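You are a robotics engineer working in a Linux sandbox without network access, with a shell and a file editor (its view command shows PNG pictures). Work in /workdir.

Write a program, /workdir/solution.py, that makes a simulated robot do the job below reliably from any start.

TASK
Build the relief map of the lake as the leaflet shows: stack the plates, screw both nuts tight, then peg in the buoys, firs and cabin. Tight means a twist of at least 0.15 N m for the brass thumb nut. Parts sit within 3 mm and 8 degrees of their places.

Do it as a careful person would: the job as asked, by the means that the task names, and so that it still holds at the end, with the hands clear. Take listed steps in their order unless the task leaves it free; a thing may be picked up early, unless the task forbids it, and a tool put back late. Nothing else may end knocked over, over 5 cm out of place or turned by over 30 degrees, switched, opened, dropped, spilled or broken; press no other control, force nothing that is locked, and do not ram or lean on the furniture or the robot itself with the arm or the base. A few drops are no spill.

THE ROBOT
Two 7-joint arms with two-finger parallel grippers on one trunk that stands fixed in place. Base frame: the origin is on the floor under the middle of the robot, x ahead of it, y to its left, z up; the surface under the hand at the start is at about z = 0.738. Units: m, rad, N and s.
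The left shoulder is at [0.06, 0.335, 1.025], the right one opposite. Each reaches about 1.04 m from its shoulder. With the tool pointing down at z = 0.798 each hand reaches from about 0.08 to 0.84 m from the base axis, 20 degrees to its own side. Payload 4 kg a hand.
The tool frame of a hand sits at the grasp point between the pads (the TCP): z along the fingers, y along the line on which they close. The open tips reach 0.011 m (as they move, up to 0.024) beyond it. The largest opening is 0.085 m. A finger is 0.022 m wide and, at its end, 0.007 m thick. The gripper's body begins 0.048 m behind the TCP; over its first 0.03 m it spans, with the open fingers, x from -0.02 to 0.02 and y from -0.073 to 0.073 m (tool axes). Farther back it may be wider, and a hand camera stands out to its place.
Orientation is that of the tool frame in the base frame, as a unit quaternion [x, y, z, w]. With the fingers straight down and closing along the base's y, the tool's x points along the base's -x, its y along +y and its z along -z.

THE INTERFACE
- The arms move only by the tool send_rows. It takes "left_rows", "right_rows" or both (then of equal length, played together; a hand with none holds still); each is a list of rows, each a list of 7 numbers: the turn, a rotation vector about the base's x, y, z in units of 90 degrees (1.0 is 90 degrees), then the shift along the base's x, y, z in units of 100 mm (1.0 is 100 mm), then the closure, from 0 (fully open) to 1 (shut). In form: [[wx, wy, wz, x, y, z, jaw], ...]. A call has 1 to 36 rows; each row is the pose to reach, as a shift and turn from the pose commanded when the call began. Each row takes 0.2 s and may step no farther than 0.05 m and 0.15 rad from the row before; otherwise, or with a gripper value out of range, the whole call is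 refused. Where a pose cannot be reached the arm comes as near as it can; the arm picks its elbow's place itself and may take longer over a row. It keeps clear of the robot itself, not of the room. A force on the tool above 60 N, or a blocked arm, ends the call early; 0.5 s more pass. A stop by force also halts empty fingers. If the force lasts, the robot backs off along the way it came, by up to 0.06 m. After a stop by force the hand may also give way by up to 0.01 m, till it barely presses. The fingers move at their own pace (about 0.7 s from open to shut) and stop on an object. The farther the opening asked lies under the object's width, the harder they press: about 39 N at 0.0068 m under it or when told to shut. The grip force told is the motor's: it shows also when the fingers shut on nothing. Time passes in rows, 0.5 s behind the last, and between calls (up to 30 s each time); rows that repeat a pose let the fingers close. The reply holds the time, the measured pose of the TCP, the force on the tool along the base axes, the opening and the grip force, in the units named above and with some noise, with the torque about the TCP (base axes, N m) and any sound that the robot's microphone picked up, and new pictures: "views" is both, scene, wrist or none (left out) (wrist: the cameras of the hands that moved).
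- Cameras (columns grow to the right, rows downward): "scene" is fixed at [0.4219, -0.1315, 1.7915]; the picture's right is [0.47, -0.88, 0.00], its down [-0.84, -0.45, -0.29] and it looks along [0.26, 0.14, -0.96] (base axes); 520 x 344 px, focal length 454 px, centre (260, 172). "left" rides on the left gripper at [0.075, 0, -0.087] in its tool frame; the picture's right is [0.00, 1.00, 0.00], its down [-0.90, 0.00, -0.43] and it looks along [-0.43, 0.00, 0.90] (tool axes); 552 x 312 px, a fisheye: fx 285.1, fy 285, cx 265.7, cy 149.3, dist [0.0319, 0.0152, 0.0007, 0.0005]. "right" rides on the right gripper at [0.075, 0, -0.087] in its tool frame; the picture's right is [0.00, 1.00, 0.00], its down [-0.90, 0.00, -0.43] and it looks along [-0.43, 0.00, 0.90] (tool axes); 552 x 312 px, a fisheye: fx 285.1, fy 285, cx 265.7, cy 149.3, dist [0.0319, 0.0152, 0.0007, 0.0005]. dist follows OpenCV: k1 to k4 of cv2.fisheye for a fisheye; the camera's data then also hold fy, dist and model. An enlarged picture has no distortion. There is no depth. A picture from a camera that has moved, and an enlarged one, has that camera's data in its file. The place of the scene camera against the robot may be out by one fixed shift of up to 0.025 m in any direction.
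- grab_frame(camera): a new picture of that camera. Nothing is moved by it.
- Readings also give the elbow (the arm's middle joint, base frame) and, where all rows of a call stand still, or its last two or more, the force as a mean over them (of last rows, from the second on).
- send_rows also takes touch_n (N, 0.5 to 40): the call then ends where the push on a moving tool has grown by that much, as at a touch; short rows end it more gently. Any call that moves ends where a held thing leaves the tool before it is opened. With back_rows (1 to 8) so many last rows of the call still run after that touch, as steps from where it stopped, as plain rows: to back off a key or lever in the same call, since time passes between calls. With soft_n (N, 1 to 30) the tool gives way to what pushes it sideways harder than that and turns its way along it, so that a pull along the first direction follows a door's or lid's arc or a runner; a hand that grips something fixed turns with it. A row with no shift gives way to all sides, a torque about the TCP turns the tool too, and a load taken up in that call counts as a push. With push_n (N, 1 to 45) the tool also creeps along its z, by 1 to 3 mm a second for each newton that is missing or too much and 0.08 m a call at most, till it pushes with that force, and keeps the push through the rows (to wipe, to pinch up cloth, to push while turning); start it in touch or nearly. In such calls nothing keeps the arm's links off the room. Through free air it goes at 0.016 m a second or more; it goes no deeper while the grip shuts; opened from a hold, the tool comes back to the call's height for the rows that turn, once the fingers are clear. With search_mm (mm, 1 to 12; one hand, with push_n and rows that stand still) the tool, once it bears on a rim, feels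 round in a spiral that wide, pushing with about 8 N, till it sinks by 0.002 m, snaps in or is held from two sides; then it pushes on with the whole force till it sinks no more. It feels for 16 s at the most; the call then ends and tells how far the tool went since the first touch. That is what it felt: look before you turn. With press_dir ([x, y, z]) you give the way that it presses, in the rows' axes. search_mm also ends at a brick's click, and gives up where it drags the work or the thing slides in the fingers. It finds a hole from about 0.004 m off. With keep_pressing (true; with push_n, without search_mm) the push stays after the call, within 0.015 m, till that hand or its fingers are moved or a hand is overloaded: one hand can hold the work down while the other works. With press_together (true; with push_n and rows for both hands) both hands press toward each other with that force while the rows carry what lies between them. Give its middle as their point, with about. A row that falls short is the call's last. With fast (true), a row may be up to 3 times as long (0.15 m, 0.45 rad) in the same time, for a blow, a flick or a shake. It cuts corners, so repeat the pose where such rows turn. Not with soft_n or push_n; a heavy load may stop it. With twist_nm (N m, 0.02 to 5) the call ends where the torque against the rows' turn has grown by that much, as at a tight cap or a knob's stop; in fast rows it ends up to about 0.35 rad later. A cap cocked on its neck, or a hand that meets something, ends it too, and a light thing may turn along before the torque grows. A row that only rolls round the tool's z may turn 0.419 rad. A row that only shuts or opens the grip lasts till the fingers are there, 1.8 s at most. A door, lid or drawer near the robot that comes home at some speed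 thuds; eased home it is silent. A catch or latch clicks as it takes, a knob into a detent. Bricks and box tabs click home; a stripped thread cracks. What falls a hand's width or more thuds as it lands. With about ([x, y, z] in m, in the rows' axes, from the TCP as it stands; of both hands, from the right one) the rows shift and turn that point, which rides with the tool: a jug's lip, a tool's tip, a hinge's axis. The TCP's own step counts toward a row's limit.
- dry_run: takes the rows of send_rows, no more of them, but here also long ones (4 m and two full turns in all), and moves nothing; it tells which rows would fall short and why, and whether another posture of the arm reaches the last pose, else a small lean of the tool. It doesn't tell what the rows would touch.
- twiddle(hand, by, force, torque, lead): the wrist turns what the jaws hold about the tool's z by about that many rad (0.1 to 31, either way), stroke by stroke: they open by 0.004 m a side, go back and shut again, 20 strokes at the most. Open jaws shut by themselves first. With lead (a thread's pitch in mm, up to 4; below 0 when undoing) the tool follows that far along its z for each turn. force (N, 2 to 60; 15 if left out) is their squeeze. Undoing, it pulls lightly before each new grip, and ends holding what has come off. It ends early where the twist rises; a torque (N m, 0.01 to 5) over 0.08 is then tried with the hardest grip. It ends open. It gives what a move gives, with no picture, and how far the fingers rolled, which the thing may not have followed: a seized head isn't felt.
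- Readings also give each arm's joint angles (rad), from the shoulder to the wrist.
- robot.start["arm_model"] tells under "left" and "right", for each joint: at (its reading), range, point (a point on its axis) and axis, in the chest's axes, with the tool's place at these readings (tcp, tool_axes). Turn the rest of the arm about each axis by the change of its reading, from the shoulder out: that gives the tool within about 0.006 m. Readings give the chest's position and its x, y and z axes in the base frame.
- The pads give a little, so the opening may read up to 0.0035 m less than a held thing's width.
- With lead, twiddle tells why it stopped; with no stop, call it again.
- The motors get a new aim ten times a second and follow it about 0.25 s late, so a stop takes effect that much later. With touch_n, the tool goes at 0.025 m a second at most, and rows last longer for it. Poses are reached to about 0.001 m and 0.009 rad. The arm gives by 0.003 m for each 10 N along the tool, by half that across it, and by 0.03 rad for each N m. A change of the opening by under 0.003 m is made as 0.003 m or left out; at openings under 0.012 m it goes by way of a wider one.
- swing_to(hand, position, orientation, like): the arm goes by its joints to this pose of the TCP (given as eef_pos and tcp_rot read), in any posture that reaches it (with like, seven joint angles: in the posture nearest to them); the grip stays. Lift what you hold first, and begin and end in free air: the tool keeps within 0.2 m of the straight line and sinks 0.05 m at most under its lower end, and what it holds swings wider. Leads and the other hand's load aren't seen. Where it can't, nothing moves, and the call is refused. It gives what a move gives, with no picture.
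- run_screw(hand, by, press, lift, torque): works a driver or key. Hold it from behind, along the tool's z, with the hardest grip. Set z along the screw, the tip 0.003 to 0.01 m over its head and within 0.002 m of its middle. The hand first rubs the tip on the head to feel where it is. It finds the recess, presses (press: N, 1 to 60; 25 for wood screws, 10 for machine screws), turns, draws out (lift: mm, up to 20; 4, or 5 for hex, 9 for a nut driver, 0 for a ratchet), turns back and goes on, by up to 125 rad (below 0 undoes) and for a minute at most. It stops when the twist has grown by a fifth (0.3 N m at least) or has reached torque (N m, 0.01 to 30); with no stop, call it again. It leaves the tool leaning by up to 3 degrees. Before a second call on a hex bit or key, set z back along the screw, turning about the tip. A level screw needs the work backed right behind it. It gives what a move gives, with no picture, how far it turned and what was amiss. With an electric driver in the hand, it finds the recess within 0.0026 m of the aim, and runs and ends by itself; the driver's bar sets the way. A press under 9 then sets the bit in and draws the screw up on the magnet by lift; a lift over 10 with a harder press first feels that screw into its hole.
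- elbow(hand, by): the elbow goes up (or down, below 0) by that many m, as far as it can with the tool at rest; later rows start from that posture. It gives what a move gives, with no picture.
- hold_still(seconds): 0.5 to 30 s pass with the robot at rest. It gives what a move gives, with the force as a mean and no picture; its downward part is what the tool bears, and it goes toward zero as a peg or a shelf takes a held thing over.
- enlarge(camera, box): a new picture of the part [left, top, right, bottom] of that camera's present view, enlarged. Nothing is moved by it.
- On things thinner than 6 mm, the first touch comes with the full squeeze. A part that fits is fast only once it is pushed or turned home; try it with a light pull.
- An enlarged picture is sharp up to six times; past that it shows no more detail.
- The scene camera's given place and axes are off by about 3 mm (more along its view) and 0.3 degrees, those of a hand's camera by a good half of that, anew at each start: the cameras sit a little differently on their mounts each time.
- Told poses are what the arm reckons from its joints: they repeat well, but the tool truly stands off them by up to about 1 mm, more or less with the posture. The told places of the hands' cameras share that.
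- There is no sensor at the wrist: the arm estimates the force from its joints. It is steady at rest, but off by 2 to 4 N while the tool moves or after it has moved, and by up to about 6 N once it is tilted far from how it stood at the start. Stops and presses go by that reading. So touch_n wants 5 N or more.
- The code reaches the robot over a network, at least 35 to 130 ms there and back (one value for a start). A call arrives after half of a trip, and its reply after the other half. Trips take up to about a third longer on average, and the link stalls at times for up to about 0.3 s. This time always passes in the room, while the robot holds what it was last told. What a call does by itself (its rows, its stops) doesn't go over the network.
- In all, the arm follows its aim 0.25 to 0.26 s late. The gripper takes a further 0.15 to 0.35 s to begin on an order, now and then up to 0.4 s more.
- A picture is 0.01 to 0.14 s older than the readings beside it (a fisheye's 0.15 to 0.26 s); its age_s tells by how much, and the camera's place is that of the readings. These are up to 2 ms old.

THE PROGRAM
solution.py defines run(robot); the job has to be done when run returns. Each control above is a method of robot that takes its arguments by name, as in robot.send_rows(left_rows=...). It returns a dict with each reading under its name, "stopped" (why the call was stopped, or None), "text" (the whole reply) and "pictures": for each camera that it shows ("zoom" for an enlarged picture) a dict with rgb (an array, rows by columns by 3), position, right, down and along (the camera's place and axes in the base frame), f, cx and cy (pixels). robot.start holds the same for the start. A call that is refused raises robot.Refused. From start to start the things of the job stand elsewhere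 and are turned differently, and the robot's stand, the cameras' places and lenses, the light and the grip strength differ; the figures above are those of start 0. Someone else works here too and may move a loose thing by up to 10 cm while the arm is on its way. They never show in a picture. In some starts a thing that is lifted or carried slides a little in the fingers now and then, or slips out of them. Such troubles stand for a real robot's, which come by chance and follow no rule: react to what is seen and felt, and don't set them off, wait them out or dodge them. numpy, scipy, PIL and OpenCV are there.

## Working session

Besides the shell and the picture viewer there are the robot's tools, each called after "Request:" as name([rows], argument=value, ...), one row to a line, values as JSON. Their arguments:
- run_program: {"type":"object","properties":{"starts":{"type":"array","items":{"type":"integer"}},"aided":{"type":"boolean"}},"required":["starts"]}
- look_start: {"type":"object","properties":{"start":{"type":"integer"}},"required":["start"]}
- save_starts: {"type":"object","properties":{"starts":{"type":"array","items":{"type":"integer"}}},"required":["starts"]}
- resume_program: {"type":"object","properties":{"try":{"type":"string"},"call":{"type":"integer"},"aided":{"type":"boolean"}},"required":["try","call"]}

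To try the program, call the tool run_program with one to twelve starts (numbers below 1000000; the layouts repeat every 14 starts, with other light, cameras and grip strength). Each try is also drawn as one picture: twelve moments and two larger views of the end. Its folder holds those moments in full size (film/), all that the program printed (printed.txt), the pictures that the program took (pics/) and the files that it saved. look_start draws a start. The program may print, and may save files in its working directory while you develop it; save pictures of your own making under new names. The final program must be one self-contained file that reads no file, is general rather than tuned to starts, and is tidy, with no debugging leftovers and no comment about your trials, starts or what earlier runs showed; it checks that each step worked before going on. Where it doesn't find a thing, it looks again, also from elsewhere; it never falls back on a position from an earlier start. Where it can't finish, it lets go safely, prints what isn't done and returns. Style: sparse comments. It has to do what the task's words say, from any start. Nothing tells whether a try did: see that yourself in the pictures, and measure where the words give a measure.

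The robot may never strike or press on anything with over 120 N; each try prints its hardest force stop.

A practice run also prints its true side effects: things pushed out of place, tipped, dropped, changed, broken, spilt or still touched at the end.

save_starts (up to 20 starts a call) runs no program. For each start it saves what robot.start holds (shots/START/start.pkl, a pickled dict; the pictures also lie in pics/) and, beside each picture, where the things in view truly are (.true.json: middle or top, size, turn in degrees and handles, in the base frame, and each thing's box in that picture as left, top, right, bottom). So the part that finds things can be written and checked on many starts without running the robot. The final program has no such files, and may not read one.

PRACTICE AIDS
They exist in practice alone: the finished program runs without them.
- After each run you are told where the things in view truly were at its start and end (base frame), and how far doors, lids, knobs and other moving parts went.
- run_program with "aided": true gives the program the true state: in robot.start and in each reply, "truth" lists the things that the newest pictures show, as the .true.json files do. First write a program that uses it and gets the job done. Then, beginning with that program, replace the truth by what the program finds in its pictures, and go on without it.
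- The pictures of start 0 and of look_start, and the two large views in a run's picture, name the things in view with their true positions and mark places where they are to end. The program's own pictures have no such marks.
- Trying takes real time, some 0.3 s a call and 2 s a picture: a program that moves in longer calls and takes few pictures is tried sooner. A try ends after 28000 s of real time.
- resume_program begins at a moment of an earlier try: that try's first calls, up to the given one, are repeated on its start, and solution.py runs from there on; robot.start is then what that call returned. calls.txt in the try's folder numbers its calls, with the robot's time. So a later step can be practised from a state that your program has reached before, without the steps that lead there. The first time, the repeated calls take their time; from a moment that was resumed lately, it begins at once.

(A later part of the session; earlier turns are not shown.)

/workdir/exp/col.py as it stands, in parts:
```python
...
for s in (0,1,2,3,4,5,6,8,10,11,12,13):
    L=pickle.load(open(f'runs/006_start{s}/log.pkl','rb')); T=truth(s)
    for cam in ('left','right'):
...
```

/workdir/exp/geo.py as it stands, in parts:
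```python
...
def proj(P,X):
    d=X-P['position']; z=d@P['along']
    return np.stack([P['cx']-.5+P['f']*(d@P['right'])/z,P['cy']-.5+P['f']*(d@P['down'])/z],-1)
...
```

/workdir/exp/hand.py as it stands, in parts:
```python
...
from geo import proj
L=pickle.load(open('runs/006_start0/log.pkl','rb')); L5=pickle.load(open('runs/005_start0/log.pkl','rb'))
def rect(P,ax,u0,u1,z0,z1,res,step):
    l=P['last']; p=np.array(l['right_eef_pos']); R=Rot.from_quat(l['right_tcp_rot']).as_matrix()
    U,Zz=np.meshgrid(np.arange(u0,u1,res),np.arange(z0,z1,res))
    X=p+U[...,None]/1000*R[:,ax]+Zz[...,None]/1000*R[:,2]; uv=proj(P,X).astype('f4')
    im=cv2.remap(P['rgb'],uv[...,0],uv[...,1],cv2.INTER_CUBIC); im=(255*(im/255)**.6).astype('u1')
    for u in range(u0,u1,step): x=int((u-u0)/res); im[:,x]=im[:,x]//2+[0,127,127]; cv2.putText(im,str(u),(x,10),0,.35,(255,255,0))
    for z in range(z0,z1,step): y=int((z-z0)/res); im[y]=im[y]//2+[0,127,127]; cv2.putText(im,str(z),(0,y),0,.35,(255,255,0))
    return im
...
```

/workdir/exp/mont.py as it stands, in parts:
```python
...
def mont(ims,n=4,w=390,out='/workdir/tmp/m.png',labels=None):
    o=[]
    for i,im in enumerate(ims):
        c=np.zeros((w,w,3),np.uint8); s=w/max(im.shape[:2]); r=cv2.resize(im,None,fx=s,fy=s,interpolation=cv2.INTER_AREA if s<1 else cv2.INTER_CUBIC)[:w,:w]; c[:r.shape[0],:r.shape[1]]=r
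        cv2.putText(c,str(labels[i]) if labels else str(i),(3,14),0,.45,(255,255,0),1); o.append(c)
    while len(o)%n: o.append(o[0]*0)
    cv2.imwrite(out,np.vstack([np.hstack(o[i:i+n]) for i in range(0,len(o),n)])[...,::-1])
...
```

View /workdir/tmp/m.png

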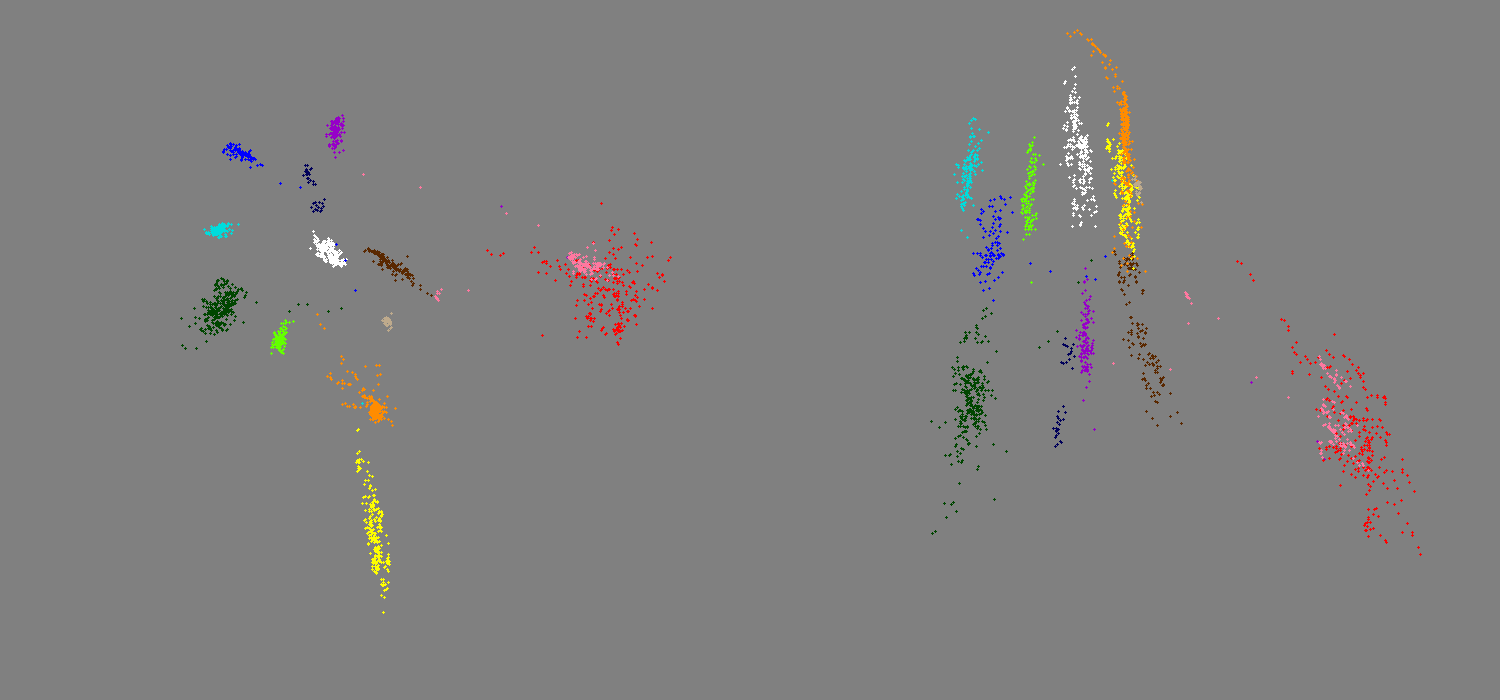

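```bash
cd /workdir; mkdir -p src; cat > src/a_head.py <<'E'
"""Builds the lake relief map: plates, thumb nuts, buoys, firs and cabin."""
import itertools
from functools import cached_property

import cv2
import numpy as np
from scipy.ndimage import gaussian_filter1d, uniform_filter1d
from scipy.spatial.transform import Rotation

MM = 0.001
DEG = np.pi / 180
UP = np.array([0.0, 0.0, 1.0])


class Trouble(Exception):
    """A step did not go as planned."""


# Poses are 4x4 matrices.

def pose(p=(0, 0, 0), R=np.eye(3)):
    T = np.eye(4)
    T[:3, :3], T[:3, 3] = R, p
    return T


def rot(x=0.0, y=0.0, z=0.0):
    return cv2.Rodrigues(np.array([x, y, z], float))[0]


def rotvec(R):
    return Rotation.from_matrix(R).as_rotvec()


def inverse(T):
    return pose(-T[:3, 3] @ T[:3, :3], T[:3, :3].T)


def apply(T, points):
    return np.asarray(points, float) @ T[:3, :3].T + T[:3, 3]


def shifted(T, by):
    return pose(T[:3, 3] + by, T[:3, :3])


def turned(T, R, about):
    return pose(about + R @ (T[:3, 3] - about), R @ T[:3, :3])


def apart(A, B):
    return np.linalg.norm(A[:3, 3] - B[:3, 3]), np.linalg.norm(rotvec(A[:3, :3] @ B[:3, :3].T))


def yaw_of(T):
    return np.arctan2(T[1, 0], T[0, 0])


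def tilt_of(T):
    return np.arccos(np.clip(T[2, 2], -1, 1))


def wrap(angle):
    return (angle + np.pi) % (2 * np.pi) - np.pi


def tool_axes(heading, lean=0.0):
    """Fingers down, camera on the side of heading; lean swings the fingers that way."""
    return rot(z=heading) @ rot(y=-lean) @ np.diag([1.0, -1.0, -1.0])


def circle(count):
    angle = np.arange(count) * 2 * np.pi / count
    return np.c_[np.cos(angle), np.sin(angle)]


def rectangle(half_x, half_y):
    return np.array([[1, 1], [-1, 1], [-1, -1], [1, -1]]) * [half_x, half_y]


def box(x, y, z):
    return np.array(list(itertools.product(x, y, z)), float)


def at_height(points, z):
    return np.c_[points, np.full(len(points), z)]


E
cat > src/c_vision.py <<'E'
# Mean and spread of log(R/G), log(B/G) and log(G), with the table as the white balance.
TABLE_TONE = np.array([0.26, -0.48, 4.85])
COLOURS = [
    ("wood", (0.27, -0.49, 4.80), (0.05, 0.07, 0.40)),
    ("purple", (0.13, 0.26, 4.15), (0.06, 0.10, 0.40)),
    ("blue", (-0.20, 0.17, 4.55), (0.07, 0.08, 0.40)),
    ("teal", (-0.28, -0.13, 4.85), (0.07, 0.07, 0.35)),
    ("green", (-0.07, -0.55, 4.75), (0.055, 0.08, 0.30)),
    ("fir", (-0.26, -0.47, 3.65), (0.11, 0.14, 0.38)),
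    ("red", (1.08, -0.40, 3.70), (0.17, 0.22, 0.50)),
    ("white", (0.12, -0.22, 4.95), (0.05, 0.07, 0.28)),
    ("yellow", (0.27, -1.35, 4.70), (0.08, 0.19, 0.35)),
    ("brass", (0.26, -0.85, 5.05), (0.06, 0.09, 0.30)),
    ("knurl", (0.52, -1.15, 4.25), (0.10, 0.22, 0.35)),
    ("walnut", (0.34, -0.27, 4.10), (0.09, 0.08, 0.35)),
    ("brown", (0.45, -0.55, 3.55), (0.14, 0.16, 0.35)),
    ("patch", (0.03, 0.08, 3.95), (0.05, 0.07, 0.30)),
    ("grey", (0.11, -0.18, 3.65), (0.08, 0.13, 0.42)),
]
DARK = ("brown", "grey")


def tone_of(rgb):
    log = np.log(rgb + 6)
    return np.stack([log[..., 0] - log[..., 1], log[..., 2] - log[..., 1], log[..., 1]], -1)


class View:
    """A pinhole picture, its camera's pose and the solids of the hand that hide parts of it."""

    def __init__(self, picture, camera, balance, hand=()):
        self.rgb = picture["rgb"].astype(np.float32)
        self.f = picture["f"]
        self.middle = np.array([picture["cx"], picture["cy"]]) - 0.5
        self.size = np.array(self.rgb.shape[1::-1])
        self.eye, self.axes = camera[:3, 3], camera[:3, :3]
        self.balance, self.hand = balance, hand
        self.masks = {}

    def project(self, points):
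        local = (points - self.eye) @ self.axes
        return self.middle + self.f * local[..., :2] / np.maximum(local[..., 2:], 0.005)

    def on_plane(self, pixel, z):
        ray = self.axes @ np.r_[(pixel - self.middle) / self.f, 1]
        return self.eye + ray * (z - self.eye[2]) / ray[2]

    def scale(self, point):
        return self.f / max((point - self.eye) @ self.axes[:, 2], 0.05)

    def draw(self, solids, corner=(0, 0), size=None):
        width, height = self.size if size is None else size
        image = np.zeros((height, width), np.uint8)
        for solid in solids:
            pixels = np.clip(self.project(solid) - corner, -3e4, 3e4)
            cv2.fillConvexPoly(image, cv2.convexHull(np.int32(pixels * 8)), 1, shift=3)
        return image

    @cached_property
    def hidden(self):
        margin = 2 * int(self.f * 0.003) + 5
        return cv2.dilate(self.draw(self.hand), np.ones((margin, margin), np.uint8))

    def shows(self, pixels, border=4):
        inside = np.all((pixels > border) & (pixels < self.size - 1 - border), -1)
        column, row = np.moveaxis(np.clip(pixels + 0.5, 0, self.size - 1).astype(int), -1, 0)
        return inside & (self.hidden[row, column] == 0)

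    @cached_property
    def labels(self):
        tone = tone_of(cv2.GaussianBlur(self.rgb, (0, 0), 0.9)) - self.balance.astype(np.float32)
        costs = [np.square((tone - np.float32(mean)) / np.float32(spread)).sum(-1) + 2 * np.log(spread).sum()
                 for _, mean, spread in COLOURS]
        return np.argmin(costs, 0)

    def mask(self, colours):
        if colours not in self.masks:
            self.masks[colours] = np.float32([name in colours for name, _, _ in COLOURS])[self.labels]
        return self.masks[colours]

    def find_edges(self, pixels, normals, colours, span):
        """Offsets along the outward normals at which a region of these colours ends; nan for none."""
        steps = np.arange(-round(span) - 6, round(span) + 6.1, 0.5)
        line = pixels[:, None] + steps[None, :, None] * normals[:, None]
        across = normals[:, None, ::-1] * [1, -1]
        grids = [np.float32(line + side * across) for side in (-1.2, 0, 1.2)]

        def sample(image):
            return sum(cv2.remap(image, grid, None, cv2.INTER_LINEAR, borderMode=cv2.BORDER_REPLICATE)
                       for grid in grids) / 3

        slope = gaussian_filter1d(sample(self.rgb), 1.6, axis=1, order=1)
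        if colours[0] in PLATES:
            # Wood, cut edges and shadows differ only along this direction.
            wood = np.array([0.741, 0.571, 0.353])
            slope = slope - 0.9 * (slope @ wood)[..., None] * wood
        slope = np.linalg.norm(slope, axis=2)
        inside = uniform_filter1d(sample(self.mask(colours)), 7, axis=1)
        ending = inside[:, 6:-18] - inside[:, 18:-6]
        nearness = 1 - 0.5 * (steps[12:-12] / steps[-13]) ** 2
        rows = np.arange(len(pixels))
        best = np.argmax(slope[:, 12:-12] * ending * nearness, 1)
        found = ending[rows, best] > 0.3
        best = best + 12
        for _ in range(3):
            best = best + np.argmax([slope[rows, best + k] for k in (-1, 0, 1)], 0) - 1
        before, peak, after = (slope[rows, best + k] for k in (-1, 0, 1))
        fraction = np.clip((after - before) / (4 * peak - 2 * before - 2 * after + 1e-6), -1, 1)
        return np.where(found, steps[best] + 0.5 * fraction, np.nan)


def along_outline(view, corners, spacing):
    """Points on a closed polygon, spaced evenly in the picture, with their pixels and outward normals."""
    pixels = view.project(corners)
    sides = np.roll(pixels, -1, 0) - pixels
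    lengths = np.linalg.norm(sides, axis=1) + 1e-9
    sense = np.sign(np.sum(pixels[:, 0] * sides[:, 1] - pixels[:, 1] * sides[:, 0]))
    near = np.all(abs(pixels + sides / 2 - view.size / 2) < (view.size + abs(sides)) / 2, 1)
    ends = np.r_[0, np.cumsum(np.minimum(lengths, 1000) * near + 1e-9)]
    count = max(int(ends[-1] / spacing), 12)
    place = np.interp((np.arange(count) + 0.5) * ends[-1] / count, ends, np.arange(len(ends)))
    side, part = place.astype(int), (place % 1)[:, None]
    points = corners[side] * (1 - part) + np.roll(corners, -1, 0)[side] * part
    return points, view.project(points), sense * sides[side, ::-1] * [1, -1] / lengths[side, None]


def outlines(shape, T, view):
    """The visible edges of a shape at pose T, as (points, pixels, normals, colours)."""
    hulls = []
    for solid, _ in shape.solids:
        points = apply(T, solid)
        hulls.append(points[cv2.convexHull(np.float32(view.project(points)), returnPoints=False)[:, 0]])
    flat = [np.float32(view.project(hull)) for hull in hulls]
    spacing = np.clip(view.scale(T[:3, 3]) * shape.radius / 15, 2.5, 9)
    for index, (hull, (_, colours)) in enumerate(zip(hulls, shape.solids)):
        points, pixels, normals = along_outline(view, hull, spacing)
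        keep = view.shows(pixels)
        for other, (_, other_colours) in enumerate(shape.solids):
            if other < index or (other > index and other_colours == colours):
                keep &= [cv2.pointPolygonTest(flat[other], tuple(pixel), False) < 0 for pixel in pixels + normals]
        if keep.any():
            yield points[keep], pixels[keep], normals[keep], colours
    for corners, colours, sign in shape.lines:
        points, pixels, normals = along_outline(view, apply(T, corners), spacing)
        keep = view.shows(pixels)
        if keep.any():
            yield points[keep], pixels[keep], sign * normals[keep], colours


def fit(shape, guess, views, reach, spread, axes=np.eye(3)):
    """Moves a shape onto its edges in the views; gives the pose and the share of its edges that agree.

    The edges are sought within reach; spread is how far shift and turn, along the axes, may be off.
    """
    T = guess
    stiffness = np.kron(np.eye(2), axes.T) / np.asarray(spread)[:, None]
    for shrink in (1, 0.6, 0.3, 0.12, 0.05):
        matches, total = [], 0
        for view in views:
            scale = view.scale(apply(T, shape.centre))
            span = max(reach * shrink * scale, 2.5)
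            noise = max(span / 6, 0.08 * MM * scale)
            for points, pixels, normals, colours in outlines(shape, T, view):
                offsets = view.find_edges(pixels, normals, colours, span)
                ok = ~np.isnan(offsets)
                total += len(ok)
                aims = np.sum(pixels * normals, 1) + offsets
                matches.append((view, apply(inverse(T), points[ok]), normals[ok], aims[ok], noise))
        if sum(len(match[1]) for match in matches) < 8:
            return guess, 0.0
        for _ in range(5):
            centre = apply(T, shape.centre)
            slopes, errors = [], []
            for view, local, normals, aims, noise in matches:
                points = apply(T, local)
                seen = (points - view.eye) @ view.axes
                pull = np.c_[normals, -np.sum(normals * seen[:, :2], 1) / seen[:, 2]] @ view.axes.T
                pull *= view.f / seen[:, 2:] / noise
                slopes.append(np.c_[pull, np.cross(points - centre, pull)])
                errors.append((aims - np.sum(view.project(points) * normals, 1)) / noise)
            slopes, errors = np.vstack(slopes), np.concatenate(errors)
            weighted = slopes.T / (1 + errors ** 2 / 2) ** 2
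            drift = np.r_[centre - apply(guess, shape.centre), rotvec(T[:3, :3] @ guess[:3, :3].T)]
            spring = stiffness.T @ stiffness
            step = np.linalg.solve(weighted @ slopes + spring, weighted @ errors - spring @ drift)
            T = shifted(turned(T, rot(*step[3:]), centre), step[:3])
    return T, np.sum(abs(errors) < 3) / total


E
cat > exp/prof.py <<'E'
exec(open('src/a_head.py').read()+open('src/c_vision.py').read())
import pickle
PLATES=()
L=pickle.load(open('runs/005_start0/log.pkl','rb'))
# told mount
for s in (0,1,2,3):
  for P in pickle.load(open(f'runs/006_start{s}/log.pkl','rb'))[4:14:9]:
    l=P['last'];h=P['cam'];T=pose(l[h+'_eef_pos'],Rotation.from_quat(l[h+'_tcp_rot']).as_matrix()); M=inverse(T)@pose(P['position'],np.c_[P['right'],P['down'],P['along']]); print(np.round(M[:3].T.ravel(),4))
ims=[]
for i,c,z0 in ((18,(.587,-.306),.7455),(14,(.499,-.107),.7375),(4,(.459,-.152),.7375),(8,(.459,-.152),.7375),(22,(.642,-.39),.7375)):
    P=L[i]; v=View(P,pose(P['position']-P['along']*.0021,np.c_[P['right'],P['down'],P['along']]),np.zeros(3))
    o=np.r_[c,z0]; d=o-v.eye; print(np.degrees(np.arctan2(-d[2]-.017,np.hypot(*d[:2]))),np.linalg.norm(d)); e=np.cross(d,UP); e/=np.linalg.norm(e)
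    U,Z=np.meshgrid(np.arange(-14,14,.1),np.arange(44,-8,-.1)); im=cv2.remap(P['rgb'],np.float32(v.project(o+U[...,None]*MM*e+Z[...,None]*MM*UP)),None,cv2.INTER_CUBIC); im=(255*(im/255)**.6).astype('u1')
    for u in range(-12,14,2): x=int((u+14)*10); im[:,x]=im[:,x]*.7
    for z in range(-6,44,2): y=int((44-z)*10); im[y]=im[y]*.7; cv2.putText(im,str(z),(0,y),0,.35,(0,0,0))
    ims.append(im)
cv2.imwrite('tmp/m.png',np.hstack(ims)[...,::-1])
E
python3 exp/prof.py
```

```text
[-0.000e+00  1.000e+00 -1.400e-03 -9.017e-01 -7.000e-04 -4.323e-01
 -4.323e-01  1.300e-03  9.017e-01  7.500e-02 -2.000e-04 -8.760e-02]
[ 3.000e-04  1.000e+00 -0.000e+00 -9.015e-01  3.000e-04 -4.328e-01
 -4.328e-01  2.000e-04  9.015e-01  7.570e-02 -4.000e-04 -8.600e-02]
[ 5.000e-04  1.000e+00  5.000e-04 -9.028e-01  7.000e-04 -4.301e-01
 -4.301e-01 -2.000e-04  9.028e-01  7.500e-02  2.000e-04 -8.780e-02]
[ 2.000e-04  1.000e+00  6.000e-04 -9.026e-01  5.000e-04 -4.304e-01
 -4.304e-01 -4.000e-04  9.026e-01  7.550e-02 -5.000e-04 -8.670e-02]
[ 5.000e-04  1.000e+00  1.500e-03 -9.017e-01  1.200e-03 -4.324e-01
 -4.324e-01 -1.100e-03  9.017e-01  7.490e-02  5.000e-04 -8.810e-02]
[ 2.800e-03  1.000e+00 -1.000e-04 -9.019e-01  2.500e-03 -4.320e-01
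 -4.319e-01  1.300e-03  9.019e-01  7.560e-02 -5.000e-04 -8.670e-02]
[-5.000e-04  1.000e+00 -2.600e-03 -9.030e-01 -1.500e-03 -4.297e-01
 -4.297e-01  2.100e-03  9.030e-01  7.480e-02  0.000e+00 -8.770e-02]
[ 3.000e-04  1.000e+00 -1.700e-03 -9.025e-01 -5.000e-04 -4.309e-01
 -4.309e-01  1.600e-03  9.025e-01  7.570e-02 -7.000e-04 -8.650e-02]
29.958234313273138 0.2119407212112073
33.77646995610479 0.21409490736863127
34.40135957537132 0.2124887453503637
28.702531653387407 0.2080378423036381
27.1873655647874 0.20564044016968183
```

View /workdir/tmp/m.png

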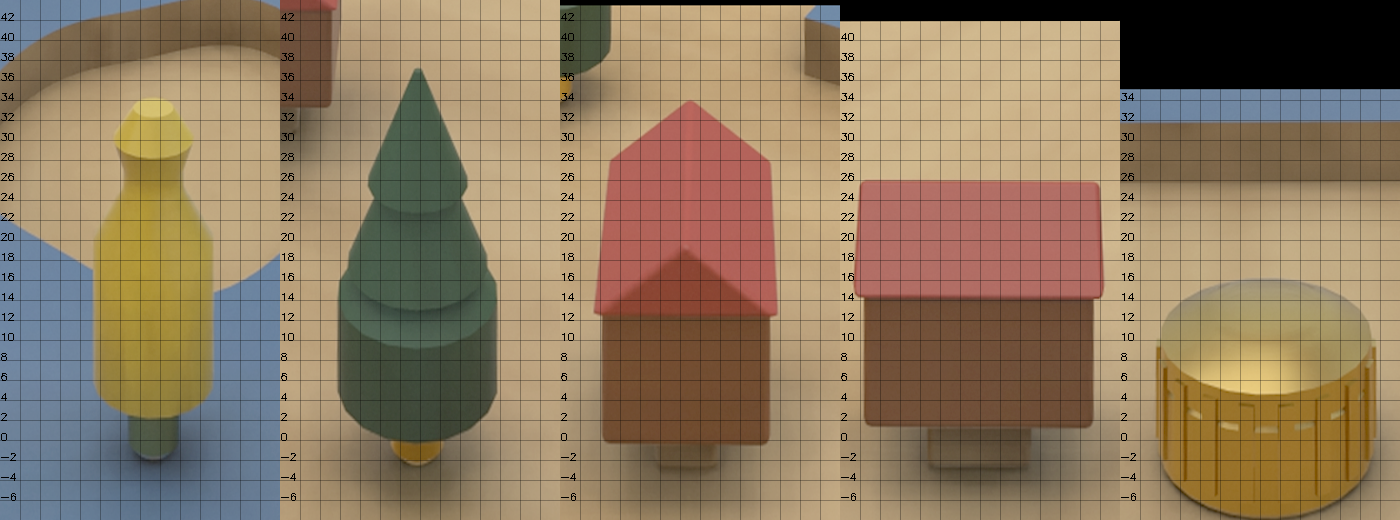

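```bash
cd /workdir; cat > src/b_kit.py <<'E'
class Shape:
    """What shows of a part, given in mm: convex solids, and flat outlines with their colour inside or outside."""

    def __init__(self, solids=(), lines=()):
        self.solids = [(points * MM, colours) for points, colours in solids]
        self.lines = [(points * MM, colours, sign) for points, colours, sign in lines]
        self.points = np.vstack([item[0] for item in self.solids + self.lines])
        self.centre = (self.points.min(0) + self.points.max(0)) / 2
        self.radius = np.linalg.norm(self.points - self.centre, axis=1).max()


def lathe(*profile):
    return np.vstack([at_height(circle(24) * radius, z) for radius, z in profile])


# The kit, in mm, with x along a board's length and z up from a part's foot.
PLATES = ("purple", "blue", "teal", "green")
BUOYS = ("white", "red", "yellow")
SHORE_RADII = {
    "purple": [21.2, 20.9, 19.9, 18.6, 17.6, 16.6, 15.8, 15.2, 14.7, 14.3, 14.1, 13.9, 13.9, 14.0, 14.4, 14.9,
               15.7, 16.5, 17.7, 19.0, 20.1, 20.8, 20.9, 20.2, 19.3, 18.5, 18.2, 17.7, 17.2, 16.7, 16.0, 15.6,
               15.2, 15.0, 14.9, 14.9, 15.0, 15.2, 15.4, 15.7, 16.1, 16.4, 16.8, 17.2, 17.7, 18.5, 19.5, 20.6],
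    "blue": [37.2, 37.6, 36.2, 33.9, 31.7, 30.0, 28.8, 27.8, 27.1, 26.6, 26.3, 26.2, 26.5, 26.9, 27.8, 29.0,
             30.9, 33.3, 36.3, 39.9, 43.4, 45.7, 45.5, 42.9, 39.8, 37.9, 36.8, 35.2, 33.2, 31.2, 29.5, 28.2,
             27.1, 26.4, 25.9, 25.6, 25.6, 25.6, 25.8, 26.1, 26.5, 27.0, 27.5, 28.1, 28.9, 30.2, 32.2, 34.9],
    "teal": [54.3, 55.1, 52.9, 49.5, 46.1, 43.6, 41.7, 40.4, 39.5, 38.9, 38.5, 38.4, 38.8, 39.6, 40.9, 42.8,
             45.7, 49.5, 54.4, 60.1, 65.9, 69.8, 69.3, 64.6, 59.2, 56.4, 54.9, 52.5, 49.6, 46.8, 44.2, 42.3,
             40.7, 39.6, 38.8, 38.4, 38.3, 38.3, 38.6, 38.9, 39.3, 39.8, 40.4, 41.0, 41.9, 43.7, 46.7, 50.8],
    "green": [69.7, 71.9, 70.6, 67.1, 63.5, 60.4, 58.3, 56.9, 56.1, 55.6, 55.5, 55.7, 56.3, 57.5, 59.4, 62.2,
              66.2, 71.5, 78.1, 85.4, 91.6, 94.4, 91.6, 84.3, 77.7, 74.6, 72.5, 69.7, 66.1, 62.6, 59.5, 57.1,
              55.2, 53.9, 52.9, 52.3, 52.0, 51.9, 52.1, 52.3, 52.5, 52.9, 53.1, 53.5, 54.6, 56.5, 60.1, 65.0],
}
SHORES = {name: circle(48) * np.array(radii)[:, None] + [10, -6] for name, radii in SHORE_RADII.items()}
POSTS = [(-85, -55), (85, 55)]
# The leaflet's places: part, plate, hole.
PLACES = [
    ("white", "purple", (-15.4, 8.8)),
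    ("red", "blue", (-38.45, -6.0)),
    ("yellow", "blue", (54.55, -6.0)),
    ("white", "teal", (54.0, -26.5)),
    ("red", "teal", (33.55, 34.6)),
    ("yellow", "teal", (-35.95, 40.0)),
    ("fir", "green", (53, 60)),
    ("fir", "green", (-88, 57)),
    ("fir", "green", (-90, -24)),
    ("cabin", "green", (82, -55)),
]
RACK_SLOT = (-42, 21)
RACK_HOLES = [(x, y) for x in (-84, -42, 0, 42, 84) for y in (-21, 21) if (x, y) != RACK_SLOT]
HALF_SIZE = {**{name: (100, 70) for name in PLATES}, "base": (100, 70), "rack": (104, 41)}
THICKNESS = {**{name: 8 * MM for name in PLATES}, "base": 12 * MM, "rack": 14 * MM}
POST_TOP = 52 * MM
PIN = 6.5 * MM
COUNTS = {"white": 2, "red": 2, "yellow": 2, "fir": 3, "cabin": 1, "nut": 2}


def plate_shape(name):
    lines = [(rectangle(100, 70), 1), (SHORES[name], -1)] + [(circle(24) * 3.62 + post, -1) for post in POSTS]
    for part, plate, place in PLACES:
        if plate == name:
            edge = rectangle(5.4, 3.4) if part == "cabin" else circle(24) * (5.25 if part in BUOYS else 2.83)
            lines.append((edge + place, -1))
    return Shape(lines=[(at_height(points, 8), (name,), sign) for points, sign in lines])


def buoy_shape(colour):
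    return Shape([(lathe((5.97, 6.5), (5.97, 20.5), (3, 26.5)), (colour,)),
                  (lathe((3, 26.5), (3.97, 31.5), (2, 34.5)), (colour,))])


SHAPES = {
    **{name: plate_shape(name) for name in PLATES},
    **{name: buoy_shape(name) for name in BUOYS},
    "fir": Shape([(lathe((7.96, 6.5), (7.96, 15.5), (6, 18.5)), ("fir",)),
                  (lathe((7, 18.5), (4, 26.5)), ("fir",)), (lathe((5, 26.5), (0.3, 38.5)), ("fir",))]),
    "cabin": Shape([(np.r_[box((-11.9, 11.9), (-8.8, 8.8), [20.5]), box((-11.9, 11.9), [0], [27])], ("red",)),
                    (box((-11, 11), (-8, 8), (6.5, 20.5)), ("brown", "walnut"))]),
    "nut": Shape([(lathe((10.7, 0), (10.7, 9), (10.5, 11), (7.5, 12.6), (3, 13.8)), ("brass", "knurl"))]),
    "base": Shape([(box((-99.9, 99.9), (-69.9, 69.9), (0.3, 11.7)), ("walnut",) + DARK)],
                  [(at_height(rectangle(30, 24) + [10, -6], 12), ("patch", "purple"), 1)]),
    "rack": Shape(lines=[(at_height(circle(24) * 3 + hole, 14), ("wood",), -1) for hole in RACK_HOLES]
                  + [(at_height(rectangle(5.65, 3.65) + RACK_SLOT, 14), ("wood",), -1)]),
}


# The hand, in the tool frame.
FULL_OPENING = 85.3 * MM
CAMERA = pose((0.075, 0, -0.087), rot(y=-25.5 * DEG) @ rot(z=90 * DEG))


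def tip_depth(opening):
    return (24.3 - 57.15 + np.sqrt(57.15 ** 2 - (opening / MM / 2 - 5.5) ** 2)) * MM


def pads(opening):
    gap, tip = opening / MM / 2, tip_depth(opening) / MM
    corner = circle(24)[:7] * 5 + [6, tip - 5]
    profile = np.r_[corner, corner * [-1, 1], [[11, tip - 38], [-11, tip - 38]]]
    return [np.array([[x, side * y, z] for x, z in profile for y in (gap, gap + 6.5)]) for side in (1, -1)]


def finger_boxes(opening):
    gap, tip = opening / MM / 2, tip_depth(opening) / MM
    return [(x, (side * (gap + inner), side * (gap + outer)), (tip - back, tip - front))
            for x, inner, outer, back, front in (((-11, 11), 0, 7, 38, 0), ((-7.5, 7.5), 7, 13.5, 45, 6.5),
                                                 ((-14, 14), 0, 34, 60, 41)) for side in (1, -1)]


BODY_BOXES = [
    ((-20, 20), (-72, 72), (-85, -40)),
    ((-55, 38), (-38, 38), (-120, -81)),
    ((62, 96), (-15, 15), (-115, -83)),
    ((-38, 81), (-47, 47), (-162, -140)),
    ((-45, 45), (-45, 45), (-260, -162)),
    ((-50, 50), (-70, 70), (-360, -260)),
]


E
cat > exp/cal.py <<'E'
exec(''.join(open(f'src/{n}.py').read() for n in('a_head','b_kit','c_vision')))
import pickle,time
np.set_printoptions(suppress=True,linewidth=200)
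def told(P):
    l=P['last'];h=P['cam']; return pose(l[h+'_eef_pos'],Rotation.from_quat(l[h+'_tcp_rot']).as_matrix()),pose(P['position'],np.c_[P['right'],P['down'],P['along']])
def v6(T): return np.r_[T[:3,3]/MM,rotvec(T[:3,:3])/DEG]
for h in('left','right'):
    M=np.array([v6(inverse(CAMERA)@inverse(told(P)[0])@told(P)[1]) for P in pickle.load(open('runs/004_start0/log.pkl','rb')) if P['cam']==h]); print(h,M.mean(0).round(2),M.std(0).round(2))
A=[]
for s in (0,1,2,3,4,5,6,8,10,11,12,13):
  L=pickle.load(open(f'runs/006_start{s}/log.pkl','rb'))
  for h in('left','right'):
    Ps={P['tag']:P for P in L if P['cam']==h}
    bal=tone_of(np.median(Ps['open']['rgb'][230:330,170:380].reshape(-1,3),0))-TABLE_TONE
    row=[]
    for tags in (['open'],['openl','openr'],['mid'],['near']):
        w=Ps[tags[0]]['last'][h+'_gripper_width']
        sh=Shape([(p,DARK+('walnut','patch')) for p in pads(w)])
        V=[View(Ps[t],CAMERA,bal) for t in tags]
        T,q=fit(sh,pose(),V,4*MM,[3*MM]*3+[.15*DEG]*3)
        c=sh.centre; row.append(np.r_[(apply(T,c)-c)/MM,q])
    A.append(np.concatenate(row))
    if s<3: print(s,h,A[-1].round(2))
A=np.array(A); print(A.mean(0).round(2),A.std(0).round(2)); B=A-np.tile(A[:,4:8],4); print(B.mean(0).round(2),B.std(0).round(2))
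print(A[::2,4:7].mean(0),A[1::2,4:7].mean(0))
E
time python3 exp/cal.py
```

```text
Traceback (most recent call last):
  File "/workdir/exp/cal.py", line 1, in <module>
    exec(''.join(open(f'src/{n}.py').read() for n in('a_head','b_kit','c_vision')))
    ~~~~^^^^^^^^^^^^^^^^^^^^^^^^^^^^^^^^^^^^^^^^^^^^^^^^^^^^^^^^^^^^^^^^^^^^^^^^^^^
  File "<string>", line 167, in <module>
NameError: name 'DARK' is not defined

real	0m0.392s
user	0m0.543s
sys	0m0.037s
```

```bash
cd /workdir; sed -i '/^DARK = /d' src/c_vision.py; sed -i 's/^BUOYS = .*/&\nDARK = ("brown", "grey", "walnut")/; s/("walnut",) + DARK/DARK/; s/("brown", "walnut"))\])/DARK)])/' src/b_kit.py; time python3 exp/cal.py
```

```text
left [ 0.29  0.57 -0.67 -0.06  0.06 -0.02] [0.17 0.19 0.13 0.06 0.05 0.05]
right [-0.42 -0.71  0.22 -0.12  0.01 -0.01] [0.15 0.18 0.13 0.05 0.05 0.05]
0 left [ 0.4  -0.79  0.07  0.42  0.4  -0.84  0.24  0.53  0.19 -0.84  0.26  0.45  0.97 -0.84 -0.03  0.49]
0 right [ 1.59 -0.1  -0.4   0.27  1.65 -0.2  -0.55  0.35 -1.54  1.43  3.1   0.45 -0.73  1.4   2.77  0.44]
1 left [ 0.18 -0.49 -1.3   0.49  0.21 -0.52 -1.19  0.52  0.23 -0.51 -1.46  0.48  0.86 -0.52 -1.44  0.41]
1 right [2.03 1.63 1.51 0.51 2.02 1.59 1.7  0.58 2.35 1.63 0.97 0.44 3.39 1.61 0.72 0.44]
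2 left [ 0.88 -0.94  0.27  0.44  0.93 -0.98  0.35  0.56  1.11 -0.96 -0.22  0.45  1.77 -0.97 -0.18  0.44]
2 right [-0.9   0.11 -0.17  0.44 -0.93  0.06  0.03  0.52 -0.28  0.18 -0.45  0.42  0.98  0.09 -1.45  0.44]
[ 0.03  0.21  0.49  0.43  0.04  0.15  0.61  0.53 -0.02  0.25  0.45  0.46  0.13  0.32  0.58  0.41] [1.05 0.88 1.69 0.06 1.05 0.88 1.7  0.06 1.23 0.91 1.92 0.06 1.31 0.98 1.86 0.08]
[-0.01  0.05 -0.12 -0.1   0.    0.    0.    0.   -0.07  0.1  -0.16 -0.07  0.09  0.16 -0.03 -0.11] [0.04 0.03 0.1  0.04 0.   0.   0.   0.   0.87 0.32 1.05 0.05 1.08 0.46 1.32 0.1 ]
[ 0.05846372 -0.11851331  0.69948217] [0.02361751 0.42701897 0.52587474]
real	0m21.554s
user	0m18.124s
sys	0m3.607s
```

```bash
cd /workdir; cat > exp/dbg.py <<'E'
def overlay(view,items,gamma=.7):
    im=(255*(view.rgb/255)**gamma).astype('u1'); im=cv2.resize(im,None,fx=2,fy=2,interpolation=cv2.INTER_CUBIC)
    for sh,T in items:
        for p,px,n,c in outlines(sh,T,view):
            for u,v in px: cv2.circle(im,(int((u*2+.5)*8),int((v*2+.5)*8)),12,(0,255,255),-1,cv2.LINE_AA,3)
    return im
E
python3 - <<'E'
s=open('exp/cal.py').read()
s=s.replace("V=[View(Ps[t],CAMERA,bal) for t in tags]","V=[View(Ps[t],CAMERA,bal,[box(*b)*MM for b in finger_boxes(w)[2:]+BODY_BOXES[:1]]+[box((-30,30),(-80,80),(-30,tip_depth(w)/MM-30))*MM]*0) for t in tags]")
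s=s.replace("T,q=fit(sh,pose(),V,4*MM,[3*MM]*3+[.15*DEG]*3)","""T,q=fit(sh,pose(),V,5*MM,[3*MM]*3+[.05*DEG]*3)
        V=[View(Ps[t],inverse(T)@CAMERA,bal,V[0].hand) for t in tags]; T2,q=fit(sh,pose(),V,1.5*MM,[3*MM]*3+[.05*DEG]*3); T=T@T2
        if s==0 and h=='right': ims+=[overlay(V[0],[(sh,T2)])]""")
s=s.replace("A=[]","A=[];ims=[];exec(open('exp/dbg.py').read());from mont import mont")+"mont(ims,4,390)\n"
open('exp/cal.py','w').write(s)
E
python3 exp/cal.py | tail -9
```

```text
0 left [ 0.39 -0.83  0.07  0.85  0.4  -0.86  0.24  0.83  0.19 -0.85  0.25  0.85  0.84 -0.85 -0.9   0.89]
0 right [-1.41  1.37  3.04  0.79 -1.39  1.36  3.2   0.78 -1.56  1.41  3.09  0.83 -0.94  1.39  1.97  0.81]
1 left [ 0.17 -0.52 -1.3   0.9   0.21 -0.55 -1.19  0.78  0.22 -0.52 -1.48  0.87  0.64 -0.52 -2.19  0.77]
1 right [ 2.04  1.67  1.5   0.89  2.03  1.61  1.69  0.89  2.35  1.64  0.93  0.81  3.12  1.61 -0.46  0.82]
2 left [ 0.88 -0.95  0.27  0.8   0.93 -0.99  0.35  0.87  1.1  -0.97 -0.23  0.82  1.56 -0.97 -1.04  0.81]
2 right [-0.92  0.13 -0.16  0.81 -0.93  0.07  0.03  0.82 -0.34  0.1  -1.15  0.82  0.64  0.08 -3.    0.81]
[-0.24  0.35  0.8   0.84 -0.22  0.3   0.94  0.84 -0.28  0.33  0.74  0.86  0.02  0.32  0.16  0.76] [1.16 0.99 1.9  0.05 1.16 0.99 1.9  0.06 1.21 0.99 1.97 0.07 1.26 0.98 2.04 0.15]
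[-0.02  0.05 -0.14 -0.    0.    0.    0.    0.   -0.06  0.03 -0.21  0.02  0.24  0.02 -0.79 -0.09] [0.04 0.02 0.05 0.05 0.   0.   0.   0.   0.25 0.01 0.38 0.06 0.56 0.01 0.95 0.15]
[ 0.0546569  -0.1188101   0.70025757] [-0.49291563  0.70913839  1.18237045]
```

View /workdir/tmp/m.png

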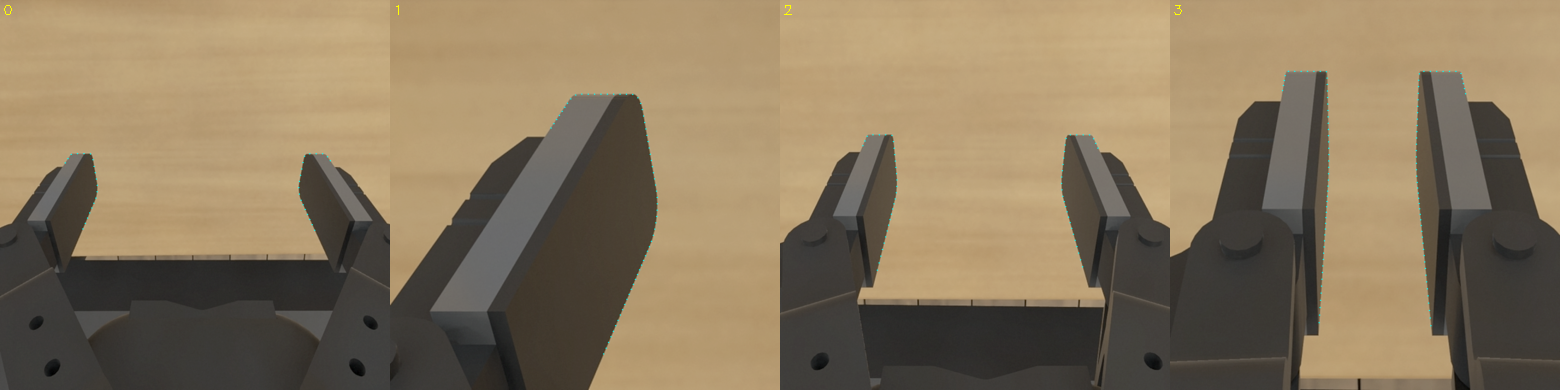

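```bash
cd /workdir; sed -i 's/return (24.3 - 57.15/return (24.4 - 57.15/' src/b_kit.py
cat > exp/leaf.py <<'E'
exec(''.join(open(f'src/{n}.py').read() for n in('a_head','b_kit','c_vision')))
import pickle
from scipy.optimize import least_squares
ims=[]
for s,zt in ((4,.734),(13,.748),(2,.744),(1,.742)):
    P=pickle.load(open(f'shots/{s}/start.pkl','rb'))['pictures']['scene']
    v=View(P,pose(P['position'],np.c_[P['right'],P['down'],P['along']]),np.zeros(3))
    g={4:[(131,150),(262,96),(223,7),(84,71)],13:[(135,174),(227,87),(176,11),(73,115)],2:[(263,101),(358,167),(400,100),(292,32)],1:[(113,217),(224,116),(161,21),(22,150)]}[s]
    def pts(x):
        T=pose((x[0],x[1],zt),rot(z=x[2])); w,d,h=x[3:]
        return apply(T,[[0,w,0],[0,-w,0],[d,-w,h],[d,w,h]])
    r=least_squares(lambda x:(v.project(pts(x))-g).ravel(),[.88,.1,0,.21,.08,.28]); print(s,r.x.round(3),abs(r.fun).max())
    im=cv2.resize(P['rgb'],None,fx=2,fy=2); cv2.polylines(im,[np.int32(v.project(pts(r.x))*2+.5)],True,(255,0,0)); ims.append(im[:460,(400 if s==2 else 30):][:,:520])
cv2.imwrite('tmp/m.png',cv2.resize(np.hstack(ims)[...,::-1],None,fx=.7,fy=.7,interpolation=cv2.INTER_AREA))
E
python3 exp/leaf.py
```

```text
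4 [0.826 0.248 0.079 0.231 0.237 0.162] 4.102354271251215
13 [ 0.92   0.071 -0.045  0.219  0.168  0.231] 4.5802344156606125
2 [0.885 0.136 0.019 0.218 0.154 0.249] 1.2824164065755213
1 [ 0.845  0.211 -0.032  0.205  0.152  0.271] 2.4119511479455014
```

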